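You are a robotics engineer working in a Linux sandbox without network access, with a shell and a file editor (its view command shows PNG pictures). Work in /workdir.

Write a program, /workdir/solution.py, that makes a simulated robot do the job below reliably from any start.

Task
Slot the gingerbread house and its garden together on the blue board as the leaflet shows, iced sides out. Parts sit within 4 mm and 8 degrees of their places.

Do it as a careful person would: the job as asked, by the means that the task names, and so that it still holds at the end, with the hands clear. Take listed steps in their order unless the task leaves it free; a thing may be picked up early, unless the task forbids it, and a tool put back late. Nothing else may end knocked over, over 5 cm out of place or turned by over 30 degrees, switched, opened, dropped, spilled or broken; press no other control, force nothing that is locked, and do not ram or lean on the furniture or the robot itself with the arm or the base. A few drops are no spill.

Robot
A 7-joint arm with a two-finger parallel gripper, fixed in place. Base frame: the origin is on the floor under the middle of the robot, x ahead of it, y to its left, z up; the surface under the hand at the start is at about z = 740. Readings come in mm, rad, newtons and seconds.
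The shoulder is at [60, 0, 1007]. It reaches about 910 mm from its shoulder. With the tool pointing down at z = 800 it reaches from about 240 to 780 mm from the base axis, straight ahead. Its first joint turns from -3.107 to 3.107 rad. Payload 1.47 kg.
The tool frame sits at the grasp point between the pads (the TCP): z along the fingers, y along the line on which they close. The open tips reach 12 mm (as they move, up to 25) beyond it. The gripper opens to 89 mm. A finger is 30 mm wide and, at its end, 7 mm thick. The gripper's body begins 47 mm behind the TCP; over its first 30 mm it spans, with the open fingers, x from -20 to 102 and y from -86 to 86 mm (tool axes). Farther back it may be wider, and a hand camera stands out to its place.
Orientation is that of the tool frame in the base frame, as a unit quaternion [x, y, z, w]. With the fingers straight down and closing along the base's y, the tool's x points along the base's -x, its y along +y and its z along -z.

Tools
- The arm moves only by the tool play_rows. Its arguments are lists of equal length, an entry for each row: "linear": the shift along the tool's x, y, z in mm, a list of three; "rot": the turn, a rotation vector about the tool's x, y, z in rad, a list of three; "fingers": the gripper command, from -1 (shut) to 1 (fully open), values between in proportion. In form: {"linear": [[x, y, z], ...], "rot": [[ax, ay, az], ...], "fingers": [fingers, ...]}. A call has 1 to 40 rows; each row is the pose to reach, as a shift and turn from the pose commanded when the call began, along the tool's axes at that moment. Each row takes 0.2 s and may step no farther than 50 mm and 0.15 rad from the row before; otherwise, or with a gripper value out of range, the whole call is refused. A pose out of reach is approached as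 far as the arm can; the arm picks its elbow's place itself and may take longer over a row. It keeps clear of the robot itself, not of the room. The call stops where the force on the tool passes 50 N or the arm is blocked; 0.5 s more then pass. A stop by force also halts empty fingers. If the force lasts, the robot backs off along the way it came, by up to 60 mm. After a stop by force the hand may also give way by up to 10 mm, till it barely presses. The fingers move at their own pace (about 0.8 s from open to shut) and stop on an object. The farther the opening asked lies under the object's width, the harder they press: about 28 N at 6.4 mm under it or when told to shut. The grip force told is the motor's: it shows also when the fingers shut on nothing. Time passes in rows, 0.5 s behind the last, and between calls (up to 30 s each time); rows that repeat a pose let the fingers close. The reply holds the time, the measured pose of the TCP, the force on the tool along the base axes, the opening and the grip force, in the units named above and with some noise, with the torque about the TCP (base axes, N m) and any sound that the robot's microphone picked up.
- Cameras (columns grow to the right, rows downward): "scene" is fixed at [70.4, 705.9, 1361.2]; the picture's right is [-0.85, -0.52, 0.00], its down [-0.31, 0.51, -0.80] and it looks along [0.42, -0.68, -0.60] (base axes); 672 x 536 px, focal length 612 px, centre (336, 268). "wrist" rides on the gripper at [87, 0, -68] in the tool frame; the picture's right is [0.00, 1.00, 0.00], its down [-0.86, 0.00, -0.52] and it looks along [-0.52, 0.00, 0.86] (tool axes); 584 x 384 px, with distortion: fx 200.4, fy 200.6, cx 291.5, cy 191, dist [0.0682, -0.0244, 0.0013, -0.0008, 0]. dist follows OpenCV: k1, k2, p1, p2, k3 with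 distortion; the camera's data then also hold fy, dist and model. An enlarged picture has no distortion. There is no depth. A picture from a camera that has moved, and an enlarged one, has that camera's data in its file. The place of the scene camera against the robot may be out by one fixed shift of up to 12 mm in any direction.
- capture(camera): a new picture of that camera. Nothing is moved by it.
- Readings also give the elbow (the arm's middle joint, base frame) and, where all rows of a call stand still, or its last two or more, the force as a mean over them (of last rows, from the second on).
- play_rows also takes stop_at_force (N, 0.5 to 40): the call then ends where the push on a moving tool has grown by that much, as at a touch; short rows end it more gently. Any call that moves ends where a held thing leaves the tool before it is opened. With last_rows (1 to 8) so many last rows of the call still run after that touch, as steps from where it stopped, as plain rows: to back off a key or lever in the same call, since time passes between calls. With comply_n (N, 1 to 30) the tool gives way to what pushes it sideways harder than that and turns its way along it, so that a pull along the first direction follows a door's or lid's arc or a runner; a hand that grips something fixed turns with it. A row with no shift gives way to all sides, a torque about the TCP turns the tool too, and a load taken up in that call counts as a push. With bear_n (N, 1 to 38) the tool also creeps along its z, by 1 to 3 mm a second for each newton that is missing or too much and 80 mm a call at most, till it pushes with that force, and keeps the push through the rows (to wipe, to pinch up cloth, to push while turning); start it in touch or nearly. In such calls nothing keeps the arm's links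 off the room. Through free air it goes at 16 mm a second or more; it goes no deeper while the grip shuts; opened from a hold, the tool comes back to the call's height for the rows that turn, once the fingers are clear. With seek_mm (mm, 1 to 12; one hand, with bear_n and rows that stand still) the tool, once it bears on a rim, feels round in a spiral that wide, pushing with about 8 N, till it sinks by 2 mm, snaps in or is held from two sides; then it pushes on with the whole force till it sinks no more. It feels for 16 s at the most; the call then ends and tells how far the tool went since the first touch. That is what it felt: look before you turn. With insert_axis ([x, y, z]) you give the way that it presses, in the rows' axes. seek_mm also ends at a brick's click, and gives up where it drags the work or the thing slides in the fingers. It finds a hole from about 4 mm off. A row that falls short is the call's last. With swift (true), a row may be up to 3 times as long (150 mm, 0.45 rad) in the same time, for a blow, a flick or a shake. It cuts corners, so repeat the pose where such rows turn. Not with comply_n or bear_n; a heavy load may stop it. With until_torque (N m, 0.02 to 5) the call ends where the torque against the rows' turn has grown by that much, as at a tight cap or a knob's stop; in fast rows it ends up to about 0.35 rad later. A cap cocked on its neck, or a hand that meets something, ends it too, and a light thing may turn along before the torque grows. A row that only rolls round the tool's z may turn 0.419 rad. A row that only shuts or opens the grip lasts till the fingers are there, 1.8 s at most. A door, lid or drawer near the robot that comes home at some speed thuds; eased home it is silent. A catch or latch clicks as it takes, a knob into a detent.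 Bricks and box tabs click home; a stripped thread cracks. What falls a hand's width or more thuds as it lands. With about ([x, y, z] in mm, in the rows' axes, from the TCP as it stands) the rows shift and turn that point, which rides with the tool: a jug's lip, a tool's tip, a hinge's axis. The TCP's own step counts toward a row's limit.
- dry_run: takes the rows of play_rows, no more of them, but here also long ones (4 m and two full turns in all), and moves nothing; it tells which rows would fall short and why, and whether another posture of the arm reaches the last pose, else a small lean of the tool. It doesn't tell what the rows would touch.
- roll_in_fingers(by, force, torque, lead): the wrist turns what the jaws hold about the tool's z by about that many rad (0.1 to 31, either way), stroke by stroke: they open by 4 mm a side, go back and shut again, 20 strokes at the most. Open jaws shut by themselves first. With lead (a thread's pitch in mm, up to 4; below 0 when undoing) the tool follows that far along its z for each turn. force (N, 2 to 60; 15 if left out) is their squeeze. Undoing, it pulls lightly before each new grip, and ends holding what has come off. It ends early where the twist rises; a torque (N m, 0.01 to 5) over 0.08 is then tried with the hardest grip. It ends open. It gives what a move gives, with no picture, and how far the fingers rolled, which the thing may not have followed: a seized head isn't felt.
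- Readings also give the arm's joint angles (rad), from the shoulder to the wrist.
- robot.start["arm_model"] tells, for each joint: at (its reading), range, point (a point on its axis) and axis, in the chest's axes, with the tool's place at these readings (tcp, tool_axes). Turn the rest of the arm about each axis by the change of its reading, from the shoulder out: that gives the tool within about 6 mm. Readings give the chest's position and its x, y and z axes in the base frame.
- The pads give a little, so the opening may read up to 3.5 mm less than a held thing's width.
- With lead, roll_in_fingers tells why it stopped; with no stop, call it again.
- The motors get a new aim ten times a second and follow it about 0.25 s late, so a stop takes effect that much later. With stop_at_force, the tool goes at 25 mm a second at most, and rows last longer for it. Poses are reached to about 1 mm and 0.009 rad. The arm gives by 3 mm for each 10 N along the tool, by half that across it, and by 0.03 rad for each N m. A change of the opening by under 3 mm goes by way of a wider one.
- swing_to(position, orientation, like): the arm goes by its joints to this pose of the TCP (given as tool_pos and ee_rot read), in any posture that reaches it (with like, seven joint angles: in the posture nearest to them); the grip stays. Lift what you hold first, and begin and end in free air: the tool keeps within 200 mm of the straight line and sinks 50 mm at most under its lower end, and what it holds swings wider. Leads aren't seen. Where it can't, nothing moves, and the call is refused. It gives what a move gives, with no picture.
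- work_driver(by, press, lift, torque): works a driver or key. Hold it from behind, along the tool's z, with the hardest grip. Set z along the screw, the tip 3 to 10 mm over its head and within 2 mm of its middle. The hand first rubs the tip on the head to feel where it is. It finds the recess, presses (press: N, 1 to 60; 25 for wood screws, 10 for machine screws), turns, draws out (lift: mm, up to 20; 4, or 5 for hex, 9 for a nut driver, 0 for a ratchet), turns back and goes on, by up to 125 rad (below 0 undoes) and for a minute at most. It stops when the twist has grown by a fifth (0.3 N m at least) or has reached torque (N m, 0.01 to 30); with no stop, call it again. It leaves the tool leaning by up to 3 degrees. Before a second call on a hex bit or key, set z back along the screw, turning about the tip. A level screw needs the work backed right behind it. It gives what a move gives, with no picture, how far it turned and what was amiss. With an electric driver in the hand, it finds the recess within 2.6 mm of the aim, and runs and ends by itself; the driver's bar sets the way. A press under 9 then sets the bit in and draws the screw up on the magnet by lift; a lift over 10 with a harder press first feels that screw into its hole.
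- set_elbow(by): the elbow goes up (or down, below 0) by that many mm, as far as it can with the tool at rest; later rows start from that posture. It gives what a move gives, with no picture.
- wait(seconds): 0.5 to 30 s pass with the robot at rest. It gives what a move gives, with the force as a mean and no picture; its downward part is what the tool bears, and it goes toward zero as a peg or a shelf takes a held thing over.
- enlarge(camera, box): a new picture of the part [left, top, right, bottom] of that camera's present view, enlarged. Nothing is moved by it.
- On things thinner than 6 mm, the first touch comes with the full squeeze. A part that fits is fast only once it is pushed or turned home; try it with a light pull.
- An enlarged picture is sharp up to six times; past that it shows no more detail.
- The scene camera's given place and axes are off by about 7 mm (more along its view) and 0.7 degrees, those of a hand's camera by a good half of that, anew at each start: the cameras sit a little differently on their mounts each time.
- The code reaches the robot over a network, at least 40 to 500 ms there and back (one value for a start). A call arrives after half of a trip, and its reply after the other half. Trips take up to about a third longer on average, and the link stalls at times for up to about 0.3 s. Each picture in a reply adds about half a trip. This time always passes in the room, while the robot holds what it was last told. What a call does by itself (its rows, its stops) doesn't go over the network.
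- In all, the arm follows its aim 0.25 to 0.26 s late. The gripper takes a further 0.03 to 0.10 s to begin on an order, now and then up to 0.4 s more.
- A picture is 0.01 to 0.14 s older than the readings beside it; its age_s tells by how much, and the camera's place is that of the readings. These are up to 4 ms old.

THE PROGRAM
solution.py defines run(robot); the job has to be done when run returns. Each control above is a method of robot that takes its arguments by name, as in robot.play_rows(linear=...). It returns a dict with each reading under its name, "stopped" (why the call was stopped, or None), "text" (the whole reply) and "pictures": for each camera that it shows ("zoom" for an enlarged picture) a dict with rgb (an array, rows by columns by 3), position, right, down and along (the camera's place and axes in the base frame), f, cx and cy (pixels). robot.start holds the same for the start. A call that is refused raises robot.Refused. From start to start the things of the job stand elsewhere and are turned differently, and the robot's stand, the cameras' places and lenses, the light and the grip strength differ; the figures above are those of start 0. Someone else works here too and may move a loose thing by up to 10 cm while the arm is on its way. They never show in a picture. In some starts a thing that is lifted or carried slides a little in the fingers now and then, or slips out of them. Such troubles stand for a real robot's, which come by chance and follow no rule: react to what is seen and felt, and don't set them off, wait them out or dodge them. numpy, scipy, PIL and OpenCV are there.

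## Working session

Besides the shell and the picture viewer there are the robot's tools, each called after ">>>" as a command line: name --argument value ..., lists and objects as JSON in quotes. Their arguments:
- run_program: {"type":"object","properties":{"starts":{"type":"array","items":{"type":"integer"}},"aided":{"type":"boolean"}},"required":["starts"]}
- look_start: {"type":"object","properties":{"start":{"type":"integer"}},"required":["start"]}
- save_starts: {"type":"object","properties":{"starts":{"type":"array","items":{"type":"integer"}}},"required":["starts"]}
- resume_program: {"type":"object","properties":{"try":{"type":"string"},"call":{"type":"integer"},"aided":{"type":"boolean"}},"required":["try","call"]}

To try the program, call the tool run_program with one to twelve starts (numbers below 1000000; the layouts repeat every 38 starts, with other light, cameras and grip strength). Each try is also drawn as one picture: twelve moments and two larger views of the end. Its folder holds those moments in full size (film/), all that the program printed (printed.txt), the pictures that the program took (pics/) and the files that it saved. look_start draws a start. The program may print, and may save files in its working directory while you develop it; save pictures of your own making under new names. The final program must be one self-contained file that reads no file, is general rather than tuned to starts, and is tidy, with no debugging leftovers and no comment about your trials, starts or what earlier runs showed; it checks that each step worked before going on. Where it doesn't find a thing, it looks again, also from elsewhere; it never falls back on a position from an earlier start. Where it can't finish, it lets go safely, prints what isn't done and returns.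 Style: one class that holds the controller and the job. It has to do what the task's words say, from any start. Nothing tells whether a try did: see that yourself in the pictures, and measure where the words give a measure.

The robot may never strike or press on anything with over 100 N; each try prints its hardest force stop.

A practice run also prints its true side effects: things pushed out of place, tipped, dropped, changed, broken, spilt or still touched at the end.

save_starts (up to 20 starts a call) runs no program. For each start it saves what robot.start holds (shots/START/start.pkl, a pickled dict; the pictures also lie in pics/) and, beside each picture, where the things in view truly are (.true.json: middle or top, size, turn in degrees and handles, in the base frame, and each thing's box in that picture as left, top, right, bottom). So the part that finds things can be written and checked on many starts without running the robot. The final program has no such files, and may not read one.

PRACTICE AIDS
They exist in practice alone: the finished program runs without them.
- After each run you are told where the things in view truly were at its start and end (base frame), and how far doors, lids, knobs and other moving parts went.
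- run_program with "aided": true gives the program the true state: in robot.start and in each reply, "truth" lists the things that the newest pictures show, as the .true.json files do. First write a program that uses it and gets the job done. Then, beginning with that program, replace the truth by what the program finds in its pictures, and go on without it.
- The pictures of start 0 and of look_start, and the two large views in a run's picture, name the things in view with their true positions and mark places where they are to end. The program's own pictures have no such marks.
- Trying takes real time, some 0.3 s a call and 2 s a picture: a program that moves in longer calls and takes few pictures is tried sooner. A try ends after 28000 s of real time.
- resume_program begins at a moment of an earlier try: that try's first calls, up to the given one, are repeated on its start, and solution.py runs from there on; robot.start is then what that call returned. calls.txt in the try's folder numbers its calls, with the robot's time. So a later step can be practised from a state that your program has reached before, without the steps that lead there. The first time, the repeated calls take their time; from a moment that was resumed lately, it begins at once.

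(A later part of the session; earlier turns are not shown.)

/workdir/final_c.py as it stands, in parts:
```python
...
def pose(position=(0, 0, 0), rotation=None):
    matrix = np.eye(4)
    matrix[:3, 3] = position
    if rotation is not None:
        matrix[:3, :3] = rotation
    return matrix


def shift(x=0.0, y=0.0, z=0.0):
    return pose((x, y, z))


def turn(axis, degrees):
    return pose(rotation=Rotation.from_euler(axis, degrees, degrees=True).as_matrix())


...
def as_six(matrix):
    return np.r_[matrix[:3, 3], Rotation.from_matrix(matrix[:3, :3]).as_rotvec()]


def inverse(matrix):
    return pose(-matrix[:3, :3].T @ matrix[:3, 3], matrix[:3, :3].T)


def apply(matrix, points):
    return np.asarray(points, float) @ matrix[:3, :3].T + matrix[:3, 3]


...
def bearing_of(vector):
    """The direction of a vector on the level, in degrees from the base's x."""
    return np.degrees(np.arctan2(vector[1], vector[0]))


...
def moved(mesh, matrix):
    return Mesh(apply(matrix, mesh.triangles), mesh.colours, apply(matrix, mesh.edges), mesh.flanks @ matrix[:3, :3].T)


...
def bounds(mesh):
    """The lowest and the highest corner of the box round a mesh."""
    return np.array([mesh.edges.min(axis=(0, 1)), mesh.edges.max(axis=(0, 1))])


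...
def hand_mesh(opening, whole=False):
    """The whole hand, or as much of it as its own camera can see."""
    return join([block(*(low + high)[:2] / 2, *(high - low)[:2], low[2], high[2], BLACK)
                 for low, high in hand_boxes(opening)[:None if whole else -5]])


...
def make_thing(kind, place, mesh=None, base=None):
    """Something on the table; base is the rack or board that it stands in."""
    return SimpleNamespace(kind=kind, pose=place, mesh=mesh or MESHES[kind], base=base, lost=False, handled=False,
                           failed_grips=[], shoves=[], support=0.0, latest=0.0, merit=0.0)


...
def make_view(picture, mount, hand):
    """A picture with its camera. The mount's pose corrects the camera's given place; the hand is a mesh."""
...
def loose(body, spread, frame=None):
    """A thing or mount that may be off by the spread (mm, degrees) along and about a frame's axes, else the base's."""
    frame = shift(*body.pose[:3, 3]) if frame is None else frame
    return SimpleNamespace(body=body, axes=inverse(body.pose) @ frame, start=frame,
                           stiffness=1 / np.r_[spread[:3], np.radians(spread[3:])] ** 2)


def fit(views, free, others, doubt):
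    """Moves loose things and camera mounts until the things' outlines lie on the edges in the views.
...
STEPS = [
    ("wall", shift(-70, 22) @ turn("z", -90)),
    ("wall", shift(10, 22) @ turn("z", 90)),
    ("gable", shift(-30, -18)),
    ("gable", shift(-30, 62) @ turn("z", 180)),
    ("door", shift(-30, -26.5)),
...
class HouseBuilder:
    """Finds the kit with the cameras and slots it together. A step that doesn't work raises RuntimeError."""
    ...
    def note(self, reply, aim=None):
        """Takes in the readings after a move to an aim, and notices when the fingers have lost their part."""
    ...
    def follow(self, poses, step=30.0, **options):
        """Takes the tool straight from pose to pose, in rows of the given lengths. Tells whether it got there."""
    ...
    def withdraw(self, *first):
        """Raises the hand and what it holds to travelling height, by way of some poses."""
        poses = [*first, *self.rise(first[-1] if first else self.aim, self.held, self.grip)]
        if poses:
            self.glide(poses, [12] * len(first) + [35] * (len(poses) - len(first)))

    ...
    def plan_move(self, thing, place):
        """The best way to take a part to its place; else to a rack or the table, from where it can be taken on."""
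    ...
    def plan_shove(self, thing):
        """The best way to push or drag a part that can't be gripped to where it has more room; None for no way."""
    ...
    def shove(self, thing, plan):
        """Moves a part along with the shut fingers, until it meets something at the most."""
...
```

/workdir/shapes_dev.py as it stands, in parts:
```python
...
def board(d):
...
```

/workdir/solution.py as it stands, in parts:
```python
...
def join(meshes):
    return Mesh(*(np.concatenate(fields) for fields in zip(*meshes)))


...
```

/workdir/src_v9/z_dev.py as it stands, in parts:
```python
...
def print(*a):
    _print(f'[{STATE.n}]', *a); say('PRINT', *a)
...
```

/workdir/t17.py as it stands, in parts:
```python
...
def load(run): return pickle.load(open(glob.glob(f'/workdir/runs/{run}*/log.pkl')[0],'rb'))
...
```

```bash
cd /workdir && sed -n '/def line_up/,/def put_back/p' solution.py; sed -n '/^STEPS/,/^def pinch/p' solution.py; sed -n '/def missing/,$p' solution.py
```

```text
    def line_up(self, base, seat):
        """Measures the held part, which may have slid, against a seat in the board or a rack.

        Returns the part's goal and the pose to command for it.
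        """
        thing, mates = self.held, self.mates(self.held.kind) if base is self.board else []
        thing.pose = self.tool @ self.grip
        points = np.r_[extent(thing, 8), extent(make_thing(thing.kind, base.pose @ seat), 45)]
        view = self.picture(points)
        views = self.side_views(points) + [view]
        thing.pose = view.tool @ self.grip
        downward = -uphill(view.tool)
        slid = (self.grip - self.source.grasp.grip)[:3, 3] @ view.tool[:3, :3].T @ downward
        shift_fit(views, thing, self.things, np.outer(np.arange(-2 * round(slid / 2) - 2, 36 - slid, 2), downward), 1)
        spread = ((2, 0.5, 2, 2, 8, 2) if base is not self.board
                  else (1, 0.3, 1, 1, 1, 1) if thing.kind in ("roof", "lollipop") else (1, 0.3, 1, 0.3, 1, 0.3))
        self.measure(views, base, [loose(thing, spread, view.tool)] + [loose(mate, SEATED) for mate, _ in mates], 5)
        self.grip = inverse(view.tool) @ thing.pose
        if thing.kind == "lollipop":
            self.grip = as_far_as_taken(self.grip, self.source.grasp.grip, self.lens())
        self.expect(base, 0.65 if base is self.board else 0.4)
        if thing.support < 0.3:
            raise RuntimeError(f"the {thing.kind} doesn't show in the fingers as it should")
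        goal = base.pose @ seat
        drifts = [mate_drift(mate, base.pose @ place, goal) for mate, place in mates]
        if thing.kind != "door" and drifts:
            goal = shift(*np.mean(drifts, axis=0)) @ goal
        return goal, self.tool @ inverse(view.tool) @ goal @ inverse(self.grip)

    def slot_in(self, plan):
        """Takes the held part to a plan's goal in the board or a rack, and lets it go once it is in."""
        thing, handling, base = self.held, HANDLING[self.held.kind], plan.base
        seat, home = inverse(base.pose) @ plan.goal, handling.home if base is self.board else 7
        self.swing(plan.put.top, plan.put.joints)
        goal, contact = self.line_up(base, seat)
        self.come_down(shift(*entry_offsets(thing.kind, goal)[-1]) @ contact)
        for aside in FEELING:
            goal, contact = self.line_up(base, seat)
            axis, contact = goal[:3, 2], shift(*goal[:3, :2] @ aside) @ contact
            entry, hover = (shift(*offset) @ contact for offset in entry_offsets(thing.kind, goal))
            slid = max(0, axis @ (contact[:3, 3] - (goal @ inverse(self.source.grasp.grip))[:3, 3]))
            way = [hover, entry] + [shift(*axis * depth) @ contact for depth in (handling.entry - 5, 5, -1 - slid)]
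            self.follow(way, (5, 3, 2, 5, 1.5), stop_at_force=handling.push)
            way_out = [stop for stop in (entry, hover) if (stop - self.tool)[:3, 3] @ axis > 0]
            if (self.tool - contact)[:3, 3] @ axis > home:
                contact = self.line_up(base, seat)[1]
            if (self.tool - contact)[:3, 3] @ axis <= home:
                return self.let_go(plan, goal, *way_out)
            self.glide(way_out, 8)
        raise RuntimeError(f"the {thing.kind} wouldn't go in")

    def put_back(self):
STEPS = [
    ("wall", shift(-70, 22) @ turn("z", -90)),
    ("wall", shift(10, 22) @ turn("z", 90)),
    ("gable", shift(-30, -18)),
    ("gable", shift(-30, 62) @ turn("z", 180)),
    ("door", shift(-30, -26.5)),
    ("ridge", shift(-30, 22, 80) @ turn("z", 90)),
    ("roof", shift(-30 - PEG[0], 22, PEG[1]) @ turn("y", -SLOPE)),
    ("roof", shift(-30 + PEG[0], 22, PEG[1]) @ turn("y", SLOPE)),
    ("short tree", shift(86, 35)),
    ("tall tree", shift(86, 35) @ turn("z", 90)),
    ("lollipop", shift(-66, -68, STICK_LENGTH)),
    ("lollipop", shift(6, -68, STICK_LENGTH)),
    ("fence", shift(76, -66)),
]

# width, opening: between the pads, holding it and clear of it. tips: height of the fingertips on the part.
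# entry: height over its place at which it first meets something. home: the height from which it drops home by itself.
# push: the most that it is pushed with. symmetry: the turn that leaves it the same. mate: what else it slots into.
Handling = namedtuple("Handling", "width opening tips entry home push symmetry mate")
HANDLING = {
    "wall": Handling(7, 21, 40, 12, 7, 10, 360, None),
    "gable": Handling(7, 21, 60, 68, 20, 10, 360, "wall"),
    "door": Handling(30, 38, 18.5, 12, 6, 6, 360, "gable"),
    "ridge": Handling(7, 21, 27, 20, 3.5, 10, 180, "gable"),
    "roof": Handling(21, 33, 10.5, 13.5, 3.5, 5, 180, "gable"),
    "short tree": Handling(7, 21, 25, 12, 7, 10, 180, None),
    "tall tree": Handling(7, 21, 64, 60, 20, 8, 180, "short tree"),
    "lollipop": Handling(2 * BALL_RADIUS, 33, 0, 16, 8, 4, 15, None),
    "fence": Handling(7, 21, 16, 12, 7, 10, 360, None),
}

# Where a part can be let go: in the board or a rack or, with no base, on the table.
Goal = namedtuple("Goal", "pose cost base")

# Where a plate is guided as it goes in: from what height, over what length, and with how much play.
GUIDES = {"wall": (0, 10, 1), "gable": (35, 33, 2), "ridge": (6, 11, 1.8), "short tree": (0, 10, 1),
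          "tall tree": (31, 27, 1.8), "fence": (0, 10, 1)}

# Opposite edges by which a flat part can be held: their distance, the room that the fingers may be given, the
# closing line's turn from x, and points (x, z) midway between them.
OUTSIDE, IN_SLOT = (11, 4), (2,)
EDGES = {
    "wall": [(68, OUTSIDE, 90, [(0, 34), (-20, 34), (20, 34), (-54, 34), (54, 34)]),
             (71, IN_SLOT, 0, [(0, 44), (0, 54)]),
             (13.5, IN_SLOT, 0, list(product((-51.25, 51.25), (44, 54))))],
    "gable": [(71, IN_SLOT, 0, [(0, 15), (0, 23), (0, 27)]),
              (15.5, IN_SLOT, 0, list(product((-52.25, 52.25), (15, 23, 27))))],
    "door": [(30, OUTSIDE, 0, [(0, 7), (0, 16), (0, 24), (0, 31)]), (50, OUTSIDE, 90, [(0, 25)])],
    "ridge": [(24, (12,), 0, [(0, 48), (0, 54)]), (68, OUTSIDE, 90, [(0, 34)]),
              (36, OUTSIDE, 90, [(-32, 18), (32, 18)])],
    "roof": [(76, OUTSIDE, 0, [(0, 0), (0, -25), (0, 25), (0, -50), (0, 50)])],
    "short tree": [(52, (12,), 0, [(0, 30)]), (60, OUTSIDE, 0, [(0, 7)]), (60, OUTSIDE, 90, [(-10, 30), (10, 30)])],
    "tall tree": [(52, (12,), 0, [(0, 30)]), (60, OUTSIDE, 0, [(0, 7)]), (40, (14, 6), 0, [(0, 52)])],
    "fence": [(72, OUTSIDE, 0, [(0, 10), (0, 20), (0, 26)]),
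              (40, OUTSIDE, 90, [(-27, 20), (-9, 20), (9, 20), (27, 20)])],
}


def pinch(tilt, pad_x, pad_z=25.0):
    def missing(self):
        return [step for step in range(len(STEPS)) if step not in self.placed]

    def build(self):
        going = self.persist("Looking round", self.get_bearings)
        for _ in range(3):
            if going and self.missing():
                going = (all(self.persist(f"Part {step + 1}", self.do_step, step) for step in self.missing())
                         and self.persist("Looking it over", self.review))
        if self.missing():
            for thing in self.things:
                thing.lost = False
            self.persist("Letting go", self.clear_hand)
            print("Not in place:", ", ".join(STEPS[step][0] for step in self.missing()))
        else:
            print("The house and its garden stand.")


def run(robot):
    HouseBuilder(robot).build()
```

```bash
cd /workdir && cat > ends050.txt <<'E'
135 527 58 -164; 600 56 786 105; 551 84 802 -164; 517 34 840 16; 502 122 786 2; 523 35 786 -75; 572 8 802 16; 606 59 840 -164; 571 143 786 16; 561 46 866 -74; 548 92 777 -166; 435 102 772 -164; 454 1 782 -165; 454 1 794 -75
138 468 -43 174; 535 -72 786 84; 499 -28 802 174; 449 -62 840 -6; 470 23 786 39; 456 -63 786 -96; 491 -107 802 -6; 541 -72 840 -6; 541 17 786 -66; 496 -68 866 -96; 501 -20 777 173; 400 31 772 174; 379 -68 782 -6; 380 -68 794 -97
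139 550 0 93; 532 -70 786 3; 571 -29 802 92; 533 -76 840 -88; 619 10 786 -41; 529 10 786 -178; 491 -32 802 -88; 529 16 840 -88; 621 -61 786 -148; 531 -31 866 -177; 579 -29 777 92; 613 79 772 92; 512 86 782 -87; 511 85 794 -178
140 489 -85 -2; 420 -61 786 -93; 458 -102 802 -2; 506 -64 840 178; 420 -151 786 -152; 500 -63 786 87; 461 -22 802 178; 413 -61 840 178; 493 -154 786 -151; 460 -63 866 88; 458 -111 777 -3; 562 -154 772 -2; 576 -53 782 178; 577 -53 794 88
141 559 67 158; 616 21 786 68; 594 73 802 158; 536 53 840 158; 647 104 786 -8; 542 51 786 -112; 563 -2 802 -22; 622 20 840 158; 579 132 786 38; 579 35 866 -113; 596 81 777 156; 513 157 772 158; 466 66 782 -22; 465 66 794 68
142 536 -114 -91; 560 -45 786 179; 519 -85 802 -91; 561 -39 840 -91; 469 -46 786 13; 558 -125 786 -1; 599 -86 802 89; 558 -132 840 89; 469 -119 786 56; 559 -85 866 179; 511 -84 777 -91; 468 -189 772 -91; 569 -201 782 89; 569 -202 794 -2
143 734 -5 -92; 758 64 786 177; 717 27 802 -92; 754 -21 840 -93; 670 65 786 119; 755 -16 786 -2; 797 23 802 88; 759 71 840 87; 666 -8 786 133; 756 25 866 -3; 709 27 777 -92; 666 -78 772 -92; 766 -92 782 88; 766 -92 794 178
144 460 -26 -166; 533 -30 786 104; 485 -1 802 -166; 540 -30 840 -166; 507 54 786 -47; 456 -50 786 -76; 505 -79 802 14; 450 -51 840 14; 438 37 786 45; 495 -40 866 -76; 483 7 777 -167; 371 19 772 -166; 386 -81 782 14; 386 -81 794 -76
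145 479 -116 163; 539 -157 786 73; 513 -107 802 162; 457 -130 840 -18; 495 -48 786 -31; 462 -133 786 -107; 488 -184 802 -18; 544 -161 840 162; 564 -69 786 -46; 501 -145 866 -108; 516 -99 777 162; 426 -31 772 163; 387 -123 782 163; 386 -123 794 -107
146 405 -11 10; 332 -1 786 -80; 378 -33 802 10; 416 16 840 -170; 423 -77 786 -110; 411 13 786 100; 364 46 802 -170; 326 -1 840 -170; 351 -90 786 160; 371 7 866 100; 380 -43 777 10; 492 -63 772 10; 484 38 782 -170; 484 38 794 100
147 548 -31 -179; 618 -51 786 91; 577 -11 802 -179; 532 -52 840 1; 613 38 786 161; 538 -52 786 -89; 578 -91 802 1; 624 -51 840 -179; 542 38 786 -29; 578 -51 866 -90; 577 -4 777 -179; 471 34 772 -180; 462 -66 782 1; 461 -66 794 -90
148 568 35 176; 637 10 786 87; 600 53 802 176; 644 12 840 176; 640 99 786 -5; 557 15 786 -94; 595 -27 802 -4; 552 17 840 -4; 567 104 786 40; 598 13 866 -94; 600 61 777 176; 497 105 772 176; 481 6 782 176; 480 7 794 -94
E
cat > check2.py <<'E'
# posterior of the board's pose within its rounding, from the parts; offsets in the board's frame
import numpy as np,sys,itertools
K='wall gable roof lolli wall gable roof lolli ridge door fence short tall'.split()
P={'wall':[(-70,22),(10,22)],'gable':[(-30,-18),(-30,62)],'roof':[(-76.3,22),(16.3,22)],'lolli':[(-66,-68),(6,-68)],'ridge':[(-30,22)],'door':[(-30,-26.5)],'fence':[(76,-66)],'short':[(86,35)],'tall':[(86,35)]}
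S={'wall':.7,'gable':1,'roof':1.5,'lolli':1.2,'ridge':1.2,'door':.8,'fence':.7,'short':.7,'tall':1}
g=np.linspace(-.45,.45,7)
for line in sys.stdin:
    v=list(map(float,line.replace(';',' ').split())); parts=np.reshape(v[4:],(-1,4)); offs=[];w=[]
    for dx,dy,da in itertools.product(g,g,g):
        a=np.radians(v[3]+da); c,s=np.cos(a),np.sin(a); q=(parts[:,:2]-(v[1]+dx,v[2]+dy))@np.array([[c,-s],[s,c]])
        o=np.array([min((x-p for p in P[k]),key=np.linalg.norm) for k,x in zip(K,q)]); offs.append(o); w.append(np.exp(-.5*((o/np.array([S[k] for k in K])[:,None])**2).sum()))
    o=np.average(offs,axis=0,weights=w); d=np.linalg.norm(o,axis=1)
    print(int(v[0]),'along ridge:',' '.join(k+' '+','.join('%4.1f'%o[i,1] for i in range(13) if K[i]==k) for k in ('wall','gable','ridge','roof')),'| across roof',o[[2,6],0].round(1),'| worst %.1f %s'%(d.max(),K[d.argmax()]))
E
python check2.py < ends050.txt; sed -n '/def measure/,/def expect/p' solution.py; sed -n '/^def make_view/,/^def camera(/p' solution.py;  sed -n '/^def fit(/,/^def shift_fit/p' solution.py
```

```text
135 along ridge: wall  0.4,-0.6 gable  0.0,-1.1 ridge -0.7 roof -1.2,-0.8 | across roof [-0.3 -0.1] | worst 1.3 roof
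138 along ridge: wall -0.2,-0.6 gable -0.1,-0.7 ridge  0.0 roof -0.8,-0.9 | across roof [0.6 0.7] | worst 2.5 lolli
139 along ridge: wall -0.3,-1.1 gable -1.2,-1.1 ridge -1.1 roof -1.0,-1.3 | across roof [0.8 0.3] | worst 1.5 short
140 along ridge: wall -0.3, 0.6 gable  0.1, 0.2 ridge -0.8 roof -0.2,-0.5 | across roof [-0.  -0.5] | worst 0.9 tall
141 along ridge: wall -0.4,-0.7 gable -0.5, 0.7 ridge  0.4 roof -0.4,-1.7 | across roof [-0.2  0.3] | worst 2.3 lolli
142 along ridge: wall  0.2, 0.1 gable  0.1, 0.1 ridge  0.1 roof  1.0, 0.2 | across roof [0.4 0.8] | worst 1.1 roof
143 along ridge: wall -0.6,-0.6 gable -0.2,-0.1 ridge -1.1 roof -1.4, 0.2 | across roof [-0.8 -0.3] | worst 2.0 lolli
144 along ridge: wall -0.5, 0.0 gable -0.4, 0.2 ridge -0.1 roof  1.2,-0.5 | across roof [-0.  -0.2] | worst 2.0 lolli
145 along ridge: wall -0.4,-0.4 gable -0.4, 0.6 ridge -0.5 roof -1.8, 1.9 | across roof [0.4 0.7] | worst 2.3 lolli
146 along ridge: wall  0.1, 0.4 gable  0.7, 1.0 ridge  1.3 roof  2.5, 1.1 | across roof [-0.9  0.2] | worst 2.7 roof
147 along ridge: wall -0.7,-0.7 gable -1.2,-1.2 ridge -1.2 roof -0.8,-0.6 | across roof [-0.3  0.3] | worst 1.4 tall
148 along ridge: wall -0.9,-0.9 gable -1.5,-1.4 ridge -1.5 roof -3.4,-2.6 | across roof [-0.6 -1.1] | worst 3.4 roof
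    def measure(self, views, base, parts, doubt):
        """Fits some loose parts to the views, and with them the board or rack, whose other parts go along."""
        free = list(parts)
        if any(view.mount is self.tripod for view in views):
            free.append(loose(self.tripod, (0.5, 0.5, 0.5, 0.03, 0.03, 0.03)))
        if base is None:
            return fit(views, free, self.things, doubt)
        before = base.pose
        fit(views, [loose(base, STEADY)] + free, self.things, doubt)
        self.carry_along(base, before, [play.body for play in parts])

    @staticmethod
    def expect(thing, support):
def make_view(picture, mount, hand):
    """A picture with its camera. The mount's pose corrects the camera's given place; the hand is a mesh."""
    logs = np.log(picture["rgb"].astype(np.float32) + 10)
    image = np.dstack([logs[..., 0] - logs[..., 1], logs[..., 2] - logs[..., 1], logs.mean(axis=2)])
    lit = image[image[..., 2] > np.percentile(image[..., 2], 90) - 1][::7]
    for spread in (0.16, 0.08):
        grey = lit[np.linalg.norm(lit[:, :2], axis=1) < spread]
        cast_off = np.median(grey, axis=0) if len(grey) > 50 else 0
        image, lit = image - cast_off, lit - cast_off
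    return SimpleNamespace(image=image, given=camera_pose(picture), mount=mount, hand=hand, focal=picture["f"],
                           centre=np.array([picture["cx"], picture["cy"]]) - 0.5, size=np.array(image.shape[1::-1]))


def camera(view):
def fit(views, free, others, doubt):
    """Moves loose things and camera mounts until the things' outlines lie on the edges in the views.

    The other things only hide them, and doubt (mm) tells how far off an edge may lie at first. Each loose thing gets
    its support: the share of its outline that the pictures bear out, in all views and in the latest one.
    """
    things = [play.body for play in free if hasattr(play.body, "mesh")]
    fixed = world_mesh(without(others, things))
    stiffness = np.concatenate([play.stiffness for play in free])
    for doubt in [*np.geomspace(doubt, 1.0, 2 + int(np.log2(doubt) * 1.3)), 0.7]:
        meshes = fixed + world_mesh(things)
        scenes = [join(meshes + [view.hand]) for view in views]
        sets = [equations for (view, scene), thing in product(zip(views, scenes), things)
                if (equations := edge_equations(view, thing, scene, free, doubt))]
        if not sets:
            break
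        jacobian, offsets, weights = (np.concatenate([getattr(equations, name) for equations in sets])
                                      for name in ("jacobian", "offsets", "weights"))
        reaches = np.concatenate([np.full(len(equations.offsets), equations.reach) for equations in sets])
        strayed = np.concatenate([as_six(inverse(play.start) @ play.body.pose @ play.axes) for play in free])
        change = np.zeros(len(strayed))
        for k in range(8):
            scale = np.maximum(0.7, reaches / 3 * 0.8 ** k)
            trust = jacobian.T * (0.3 * weights / (scale ** 2 + (jacobian @ change - offsets) ** 2))
            change = np.linalg.solve(trust @ jacobian + np.diag(stiffness), trust @ offsets - stiffness * strayed)
        for play, step in zip(free, change.reshape(-1, 6)):
            play.body.pose = nudge(as_six(play.body.pose @ play.axes @ nudge(step) @ inverse(play.axes)))

    def support(chosen):
        hits = [((np.abs(equations.jacobian @ change - equations.offsets) < 0.5 + equations.reach / 3)
                 * equations.weights)[equations.telling] for equations in chosen]
        return sum(hit.sum() for hit in hits) / max(sum(map(len, hits)), 15)

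    for thing in things:
        own = [equations for equations in sets if equations.thing is thing]
        thing.support, thing.latest = support(own), support([each for each in own if each.view is views[-1]])
        thing.merit = sum((each.strength * np.exp(-(each.jacobian @ change - each.offsets) ** 2) - 0.3).sum()
                          for each in own)


def shift_fit(views, thing, others, offsets, doubt):
```

```bash
cd /workdir && cat > t57.py <<'E'
import solution as S, numpy as np, json, cv2, glob, os
from types import SimpleNamespace as N
np.set_printoptions(precision=1,suppress=True)
R='runs/050_start148'
calls=[l.split() for l in open(R+'/calls.txt') if l[0].isdigit()]
enl=[int(c[0]) for c in calls if c[-1]=='enlarge']
pics=dict(zip(enl,sorted(glob.glob(R+'/pics/*_zoom.png'),key=lambda p:int(os.path.basename(p).split('_')[0]))))
mount=N(pose=np.eye(4)); hand=S.moved(S.hand_mesh(80),S.shift(z=5000))
def view(n):
    d=json.load(open(pics[n][:-3]+'json')); d['rgb']=cv2.imread(pics[n])[...,::-1].copy()
    for k in ('position','right','down','along'): d[k]=np.array(d[k])
    return S.make_view(d,mount,hand)
wrist=[n for n in enl if np.linalg.norm(np.array(json.load(open(pics[n][:-3]+'json'))['position'])-(70,700,1361))>300]
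use=wrist[-3:]; print(use)
views=[view(n) for n in use]
B=S.make_thing('board',S.shift(568.3,35.3,752)@S.turn('z',176.4))
parts=[S.make_thing(k,B.pose@p) for k,p in S.STEPS]
for doubt in (8,4,2):
    S.fit(views,[S.loose(B,(1,1,.3,.1,.1,.4)),S.loose(mount,(4,4,4,.5,.5,.5))]+[S.loose(p,(2,2,.5,1,1,1)) for p in parts],[],doubt)
print('board',B.pose[:3,3],round(S.bearing_of(B.pose[:,0]),1),'support %.2f'%B.support,'mount',S.as_six(mount.pose)*[1,1,1,57,57,57])
for p,(k,pl) in zip(parts,S.STEPS):
    m=S.bounds(p.mesh).mean(axis=0)
    print(k,S.apply(S.inverse(B.pose)@p.pose,m)-S.apply(pl,m),'support %.2f'%p.support)
E
python t57.py
cat > exp_drag.py <<'E'
import sys, pickle, glob, json, numpy as np
sys.path.insert(0,"/workdir")
import final_c as S
from types import SimpleNamespace as N
def run(robot):
    old=pickle.load(open("/workdir/shots/21/start.pkl","rb")); now=robot.start
    B=S.HouseBuilder(N(start=old)); B.robot=robot; B.note(now); B.opening=0.0
    B.board=S.make_thing("board",S.shift(527,58,752)@S.turn("z",-164))
    B.things=[B.board,S.make_thing("wall rack",S.shift(515,329,750)@S.turn("z",-109))]+[S.make_thing(k,B.board.pose@p,base=B.board) for k,p in S.STEPS[:7]]
    B.ground=np.array([(350,-470),(760,600)])
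    roof=S.make_thing("roof",np.eye(4)); B.things.append(roof)
    B.follow([S.shift(-20,-20,25)@B.aim]); B.withdraw()
    for k in range(3):
        c=robot.capture(camera="wrist"); c2=robot.capture(camera="scene")
        t=[t for t in c["truth"]+c2["truth"] if "roof" in t["name"] and t["centre"][2]<800 and t["centre"][1]>0][0]
        roof.pose=S.shift(*t["centre"][:2],740)@S.turn("z",t["yaw"]); roof.lost=False
        can=B.plan_move(roof,S.STEPS[7][1])
        print("roof at",t["centre"],t["yaw"],"can be gripped:",bool(can))
        if can and k: break
        plan=B.plan_shove(roof); print("  drag" if plan.drag else "  push",plan.way.round())
        B.shove(roof,plan); print("  believed",roof.pose[:2,3].round())
E
cp exp_drag.py solution.py
```

```text
[487, 491, 494]
board [568.5  35.  752.7] 176.4 support 0.97 mount [ 1.4 -6.3 -6.2 -0.7 -0.1 -0.4]
wall [ 0.5 -1.4 -0.5] support 1.00
wall [ 0.  -0.5 -0.7] support 0.96
gable [-1.1 -0.5 -1.1] support 0.98
gable [ 0.  -1.1 -0.9] support 0.80
door [-0.  -1.  -0.5] support 0.86
ridge [-1.  -1.2 -1.3] support 0.89
roof [-1.7 -2.4 -1. ] support 0.85
roof [ 0.2 -2.3 -1. ] support 0.97
short tree [-0.3 -0.4 -0.9] support 0.96
tall tree [ 0.2 -1.  -0.9] support 0.96
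lollipop [-2.2  1.3 -0.9] support 0.88
lollipop [-0.1  0.4 -0.7] support 0.86
fence [-0.3  0.8 -1.1] support 0.95
```

>>> resume_program --try "047_start135" --call 320 --aided true

```text
start 135: the program ran to its end; ended at 626 s after 11 calls; force stops 0; side effects: none; picture: runs/051_start135/film.png
truly, at the start (base frame, mm): house board middle [527.0, 58.0, 754.0], turned -164.0 degrees; gingerbread side wall middle [430.0, 359.0, 784.0], turned -109.0 degrees; gingerbread gable middle [541.0, 320.0, 800.0], turned -109.0 degrees; gingerbread roof panel middle [661.0, 535.0, 753.0], turned -113.0 degrees; striped lollipop middle [721.0, -276.0, 748.0], turned -166.0 degrees; gingerbread side wall middle [484.0, 340.0, 784.0], turned -109.0 degrees; gingerbread gable middle [598.0, 300.0, 800.0], turned -109.0 degrees; gingerbread roof panel middle [527.0, -406.0, 753.0], turned 66.0 degrees; striped lollipop middle [391.0, -139.0, 748.0], turned 50.0 degrees; chimney ridge middle [532.0, -163.0, 784.0], turned -91.0 degrees; biscuit door middle [476.0, -109.0, 775.0], turned -91.0 degrees; gingerbread fence middle [475.0, -192.0, 770.0], turned -91.0 degrees; short tree half middle [593.0, -125.0, 780.0], turned -91.0 degrees; tall tree half middle [591.0, -205.0, 792.0], turned -91.0 degrees; biscuit rack middle [565.0, -164.0, 753.0], turned -91.0 degrees
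truly, at the end (base frame, mm): house board middle [527.0, 58.0, 754.0], turned -164.0 degrees; gingerbread side wall middle [600.0, 57.0, 786.0], turned 105.0 degrees; gingerbread gable middle [551.0, 85.0, 802.0], turned -164.0 degrees; gingerbread roof panel middle [707.0, 543.0, 753.0], turned -114.0 degrees; striped lollipop middle [721.0, -276.0, 748.0], turned -166.0 degrees; gingerbread side wall middle [523.0, 35.0, 786.0], turned -75.0 degrees; gingerbread gable middle [573.0, 7.0, 802.0], turned 16.0 degrees; gingerbread roof panel middle [606.0, 58.0, 840.0], turned -164.0 degrees; striped lollipop middle [391.0, -139.0, 748.0], turned 50.0 degrees; chimney ridge middle [562.0, 45.0, 866.0], turned -74.0 degrees; biscuit door middle [548.0, 92.0, 777.0], turned -165.0 degrees; gingerbread fence middle [475.0, -192.0, 770.0], turned -91.0 degrees; short tree half middle [593.0, -125.0, 780.0], turned -91.0 degrees; tall tree half middle [592.0, -205.0, 792.0], turned -91.0 degrees; biscuit rack middle [515.0, 329.0, 751.0], turned -109.0 degrees
roof at [707.0, 566.0, 753.0] -112.0 can be gripped: False
  drag [-21. -77.   0.]
  believed [706. 541.]
roof at [707.0, 543.0, 753.0] -114.0 can be gripped: True
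```

```bash
cd /workdir && cp final_c.py solution.py
```

```text
(no output)
```

```bash
cd /workdir && cmp solution.py final_c.py && cmp solution.py runs/050_start148/solution.py && echo "solution.py is the version of the last 12 tries"; grep -n -E "^(import|from) " solution.py; grep -c -E "open\(|pickle|truth" solution.py; grep -n "print(" solution.py
```

```text
solution.py is the version of the last 12 tries
7:from collections import namedtuple
8:from contextlib import contextmanager
9:from functools import lru_cache
10:from itertools import combinations, product
11:from types import SimpleNamespace
13:import cv2
14:import numpy as np
15:from scipy.ndimage import binary_erosion, gaussian_filter, gaussian_filter1d, maximum_filter
16:from scipy.spatial import cKDTree
17:from scipy.spatial.transform import Rotation
0
1913:                print("Putting it back:", trouble)
2007:                print(f"{name}: {trouble}")
2023:            print("Not in place:", ", ".join(STEPS[step][0] for step in self.missing()))
2025:            print("The house and its garden stand.")
```

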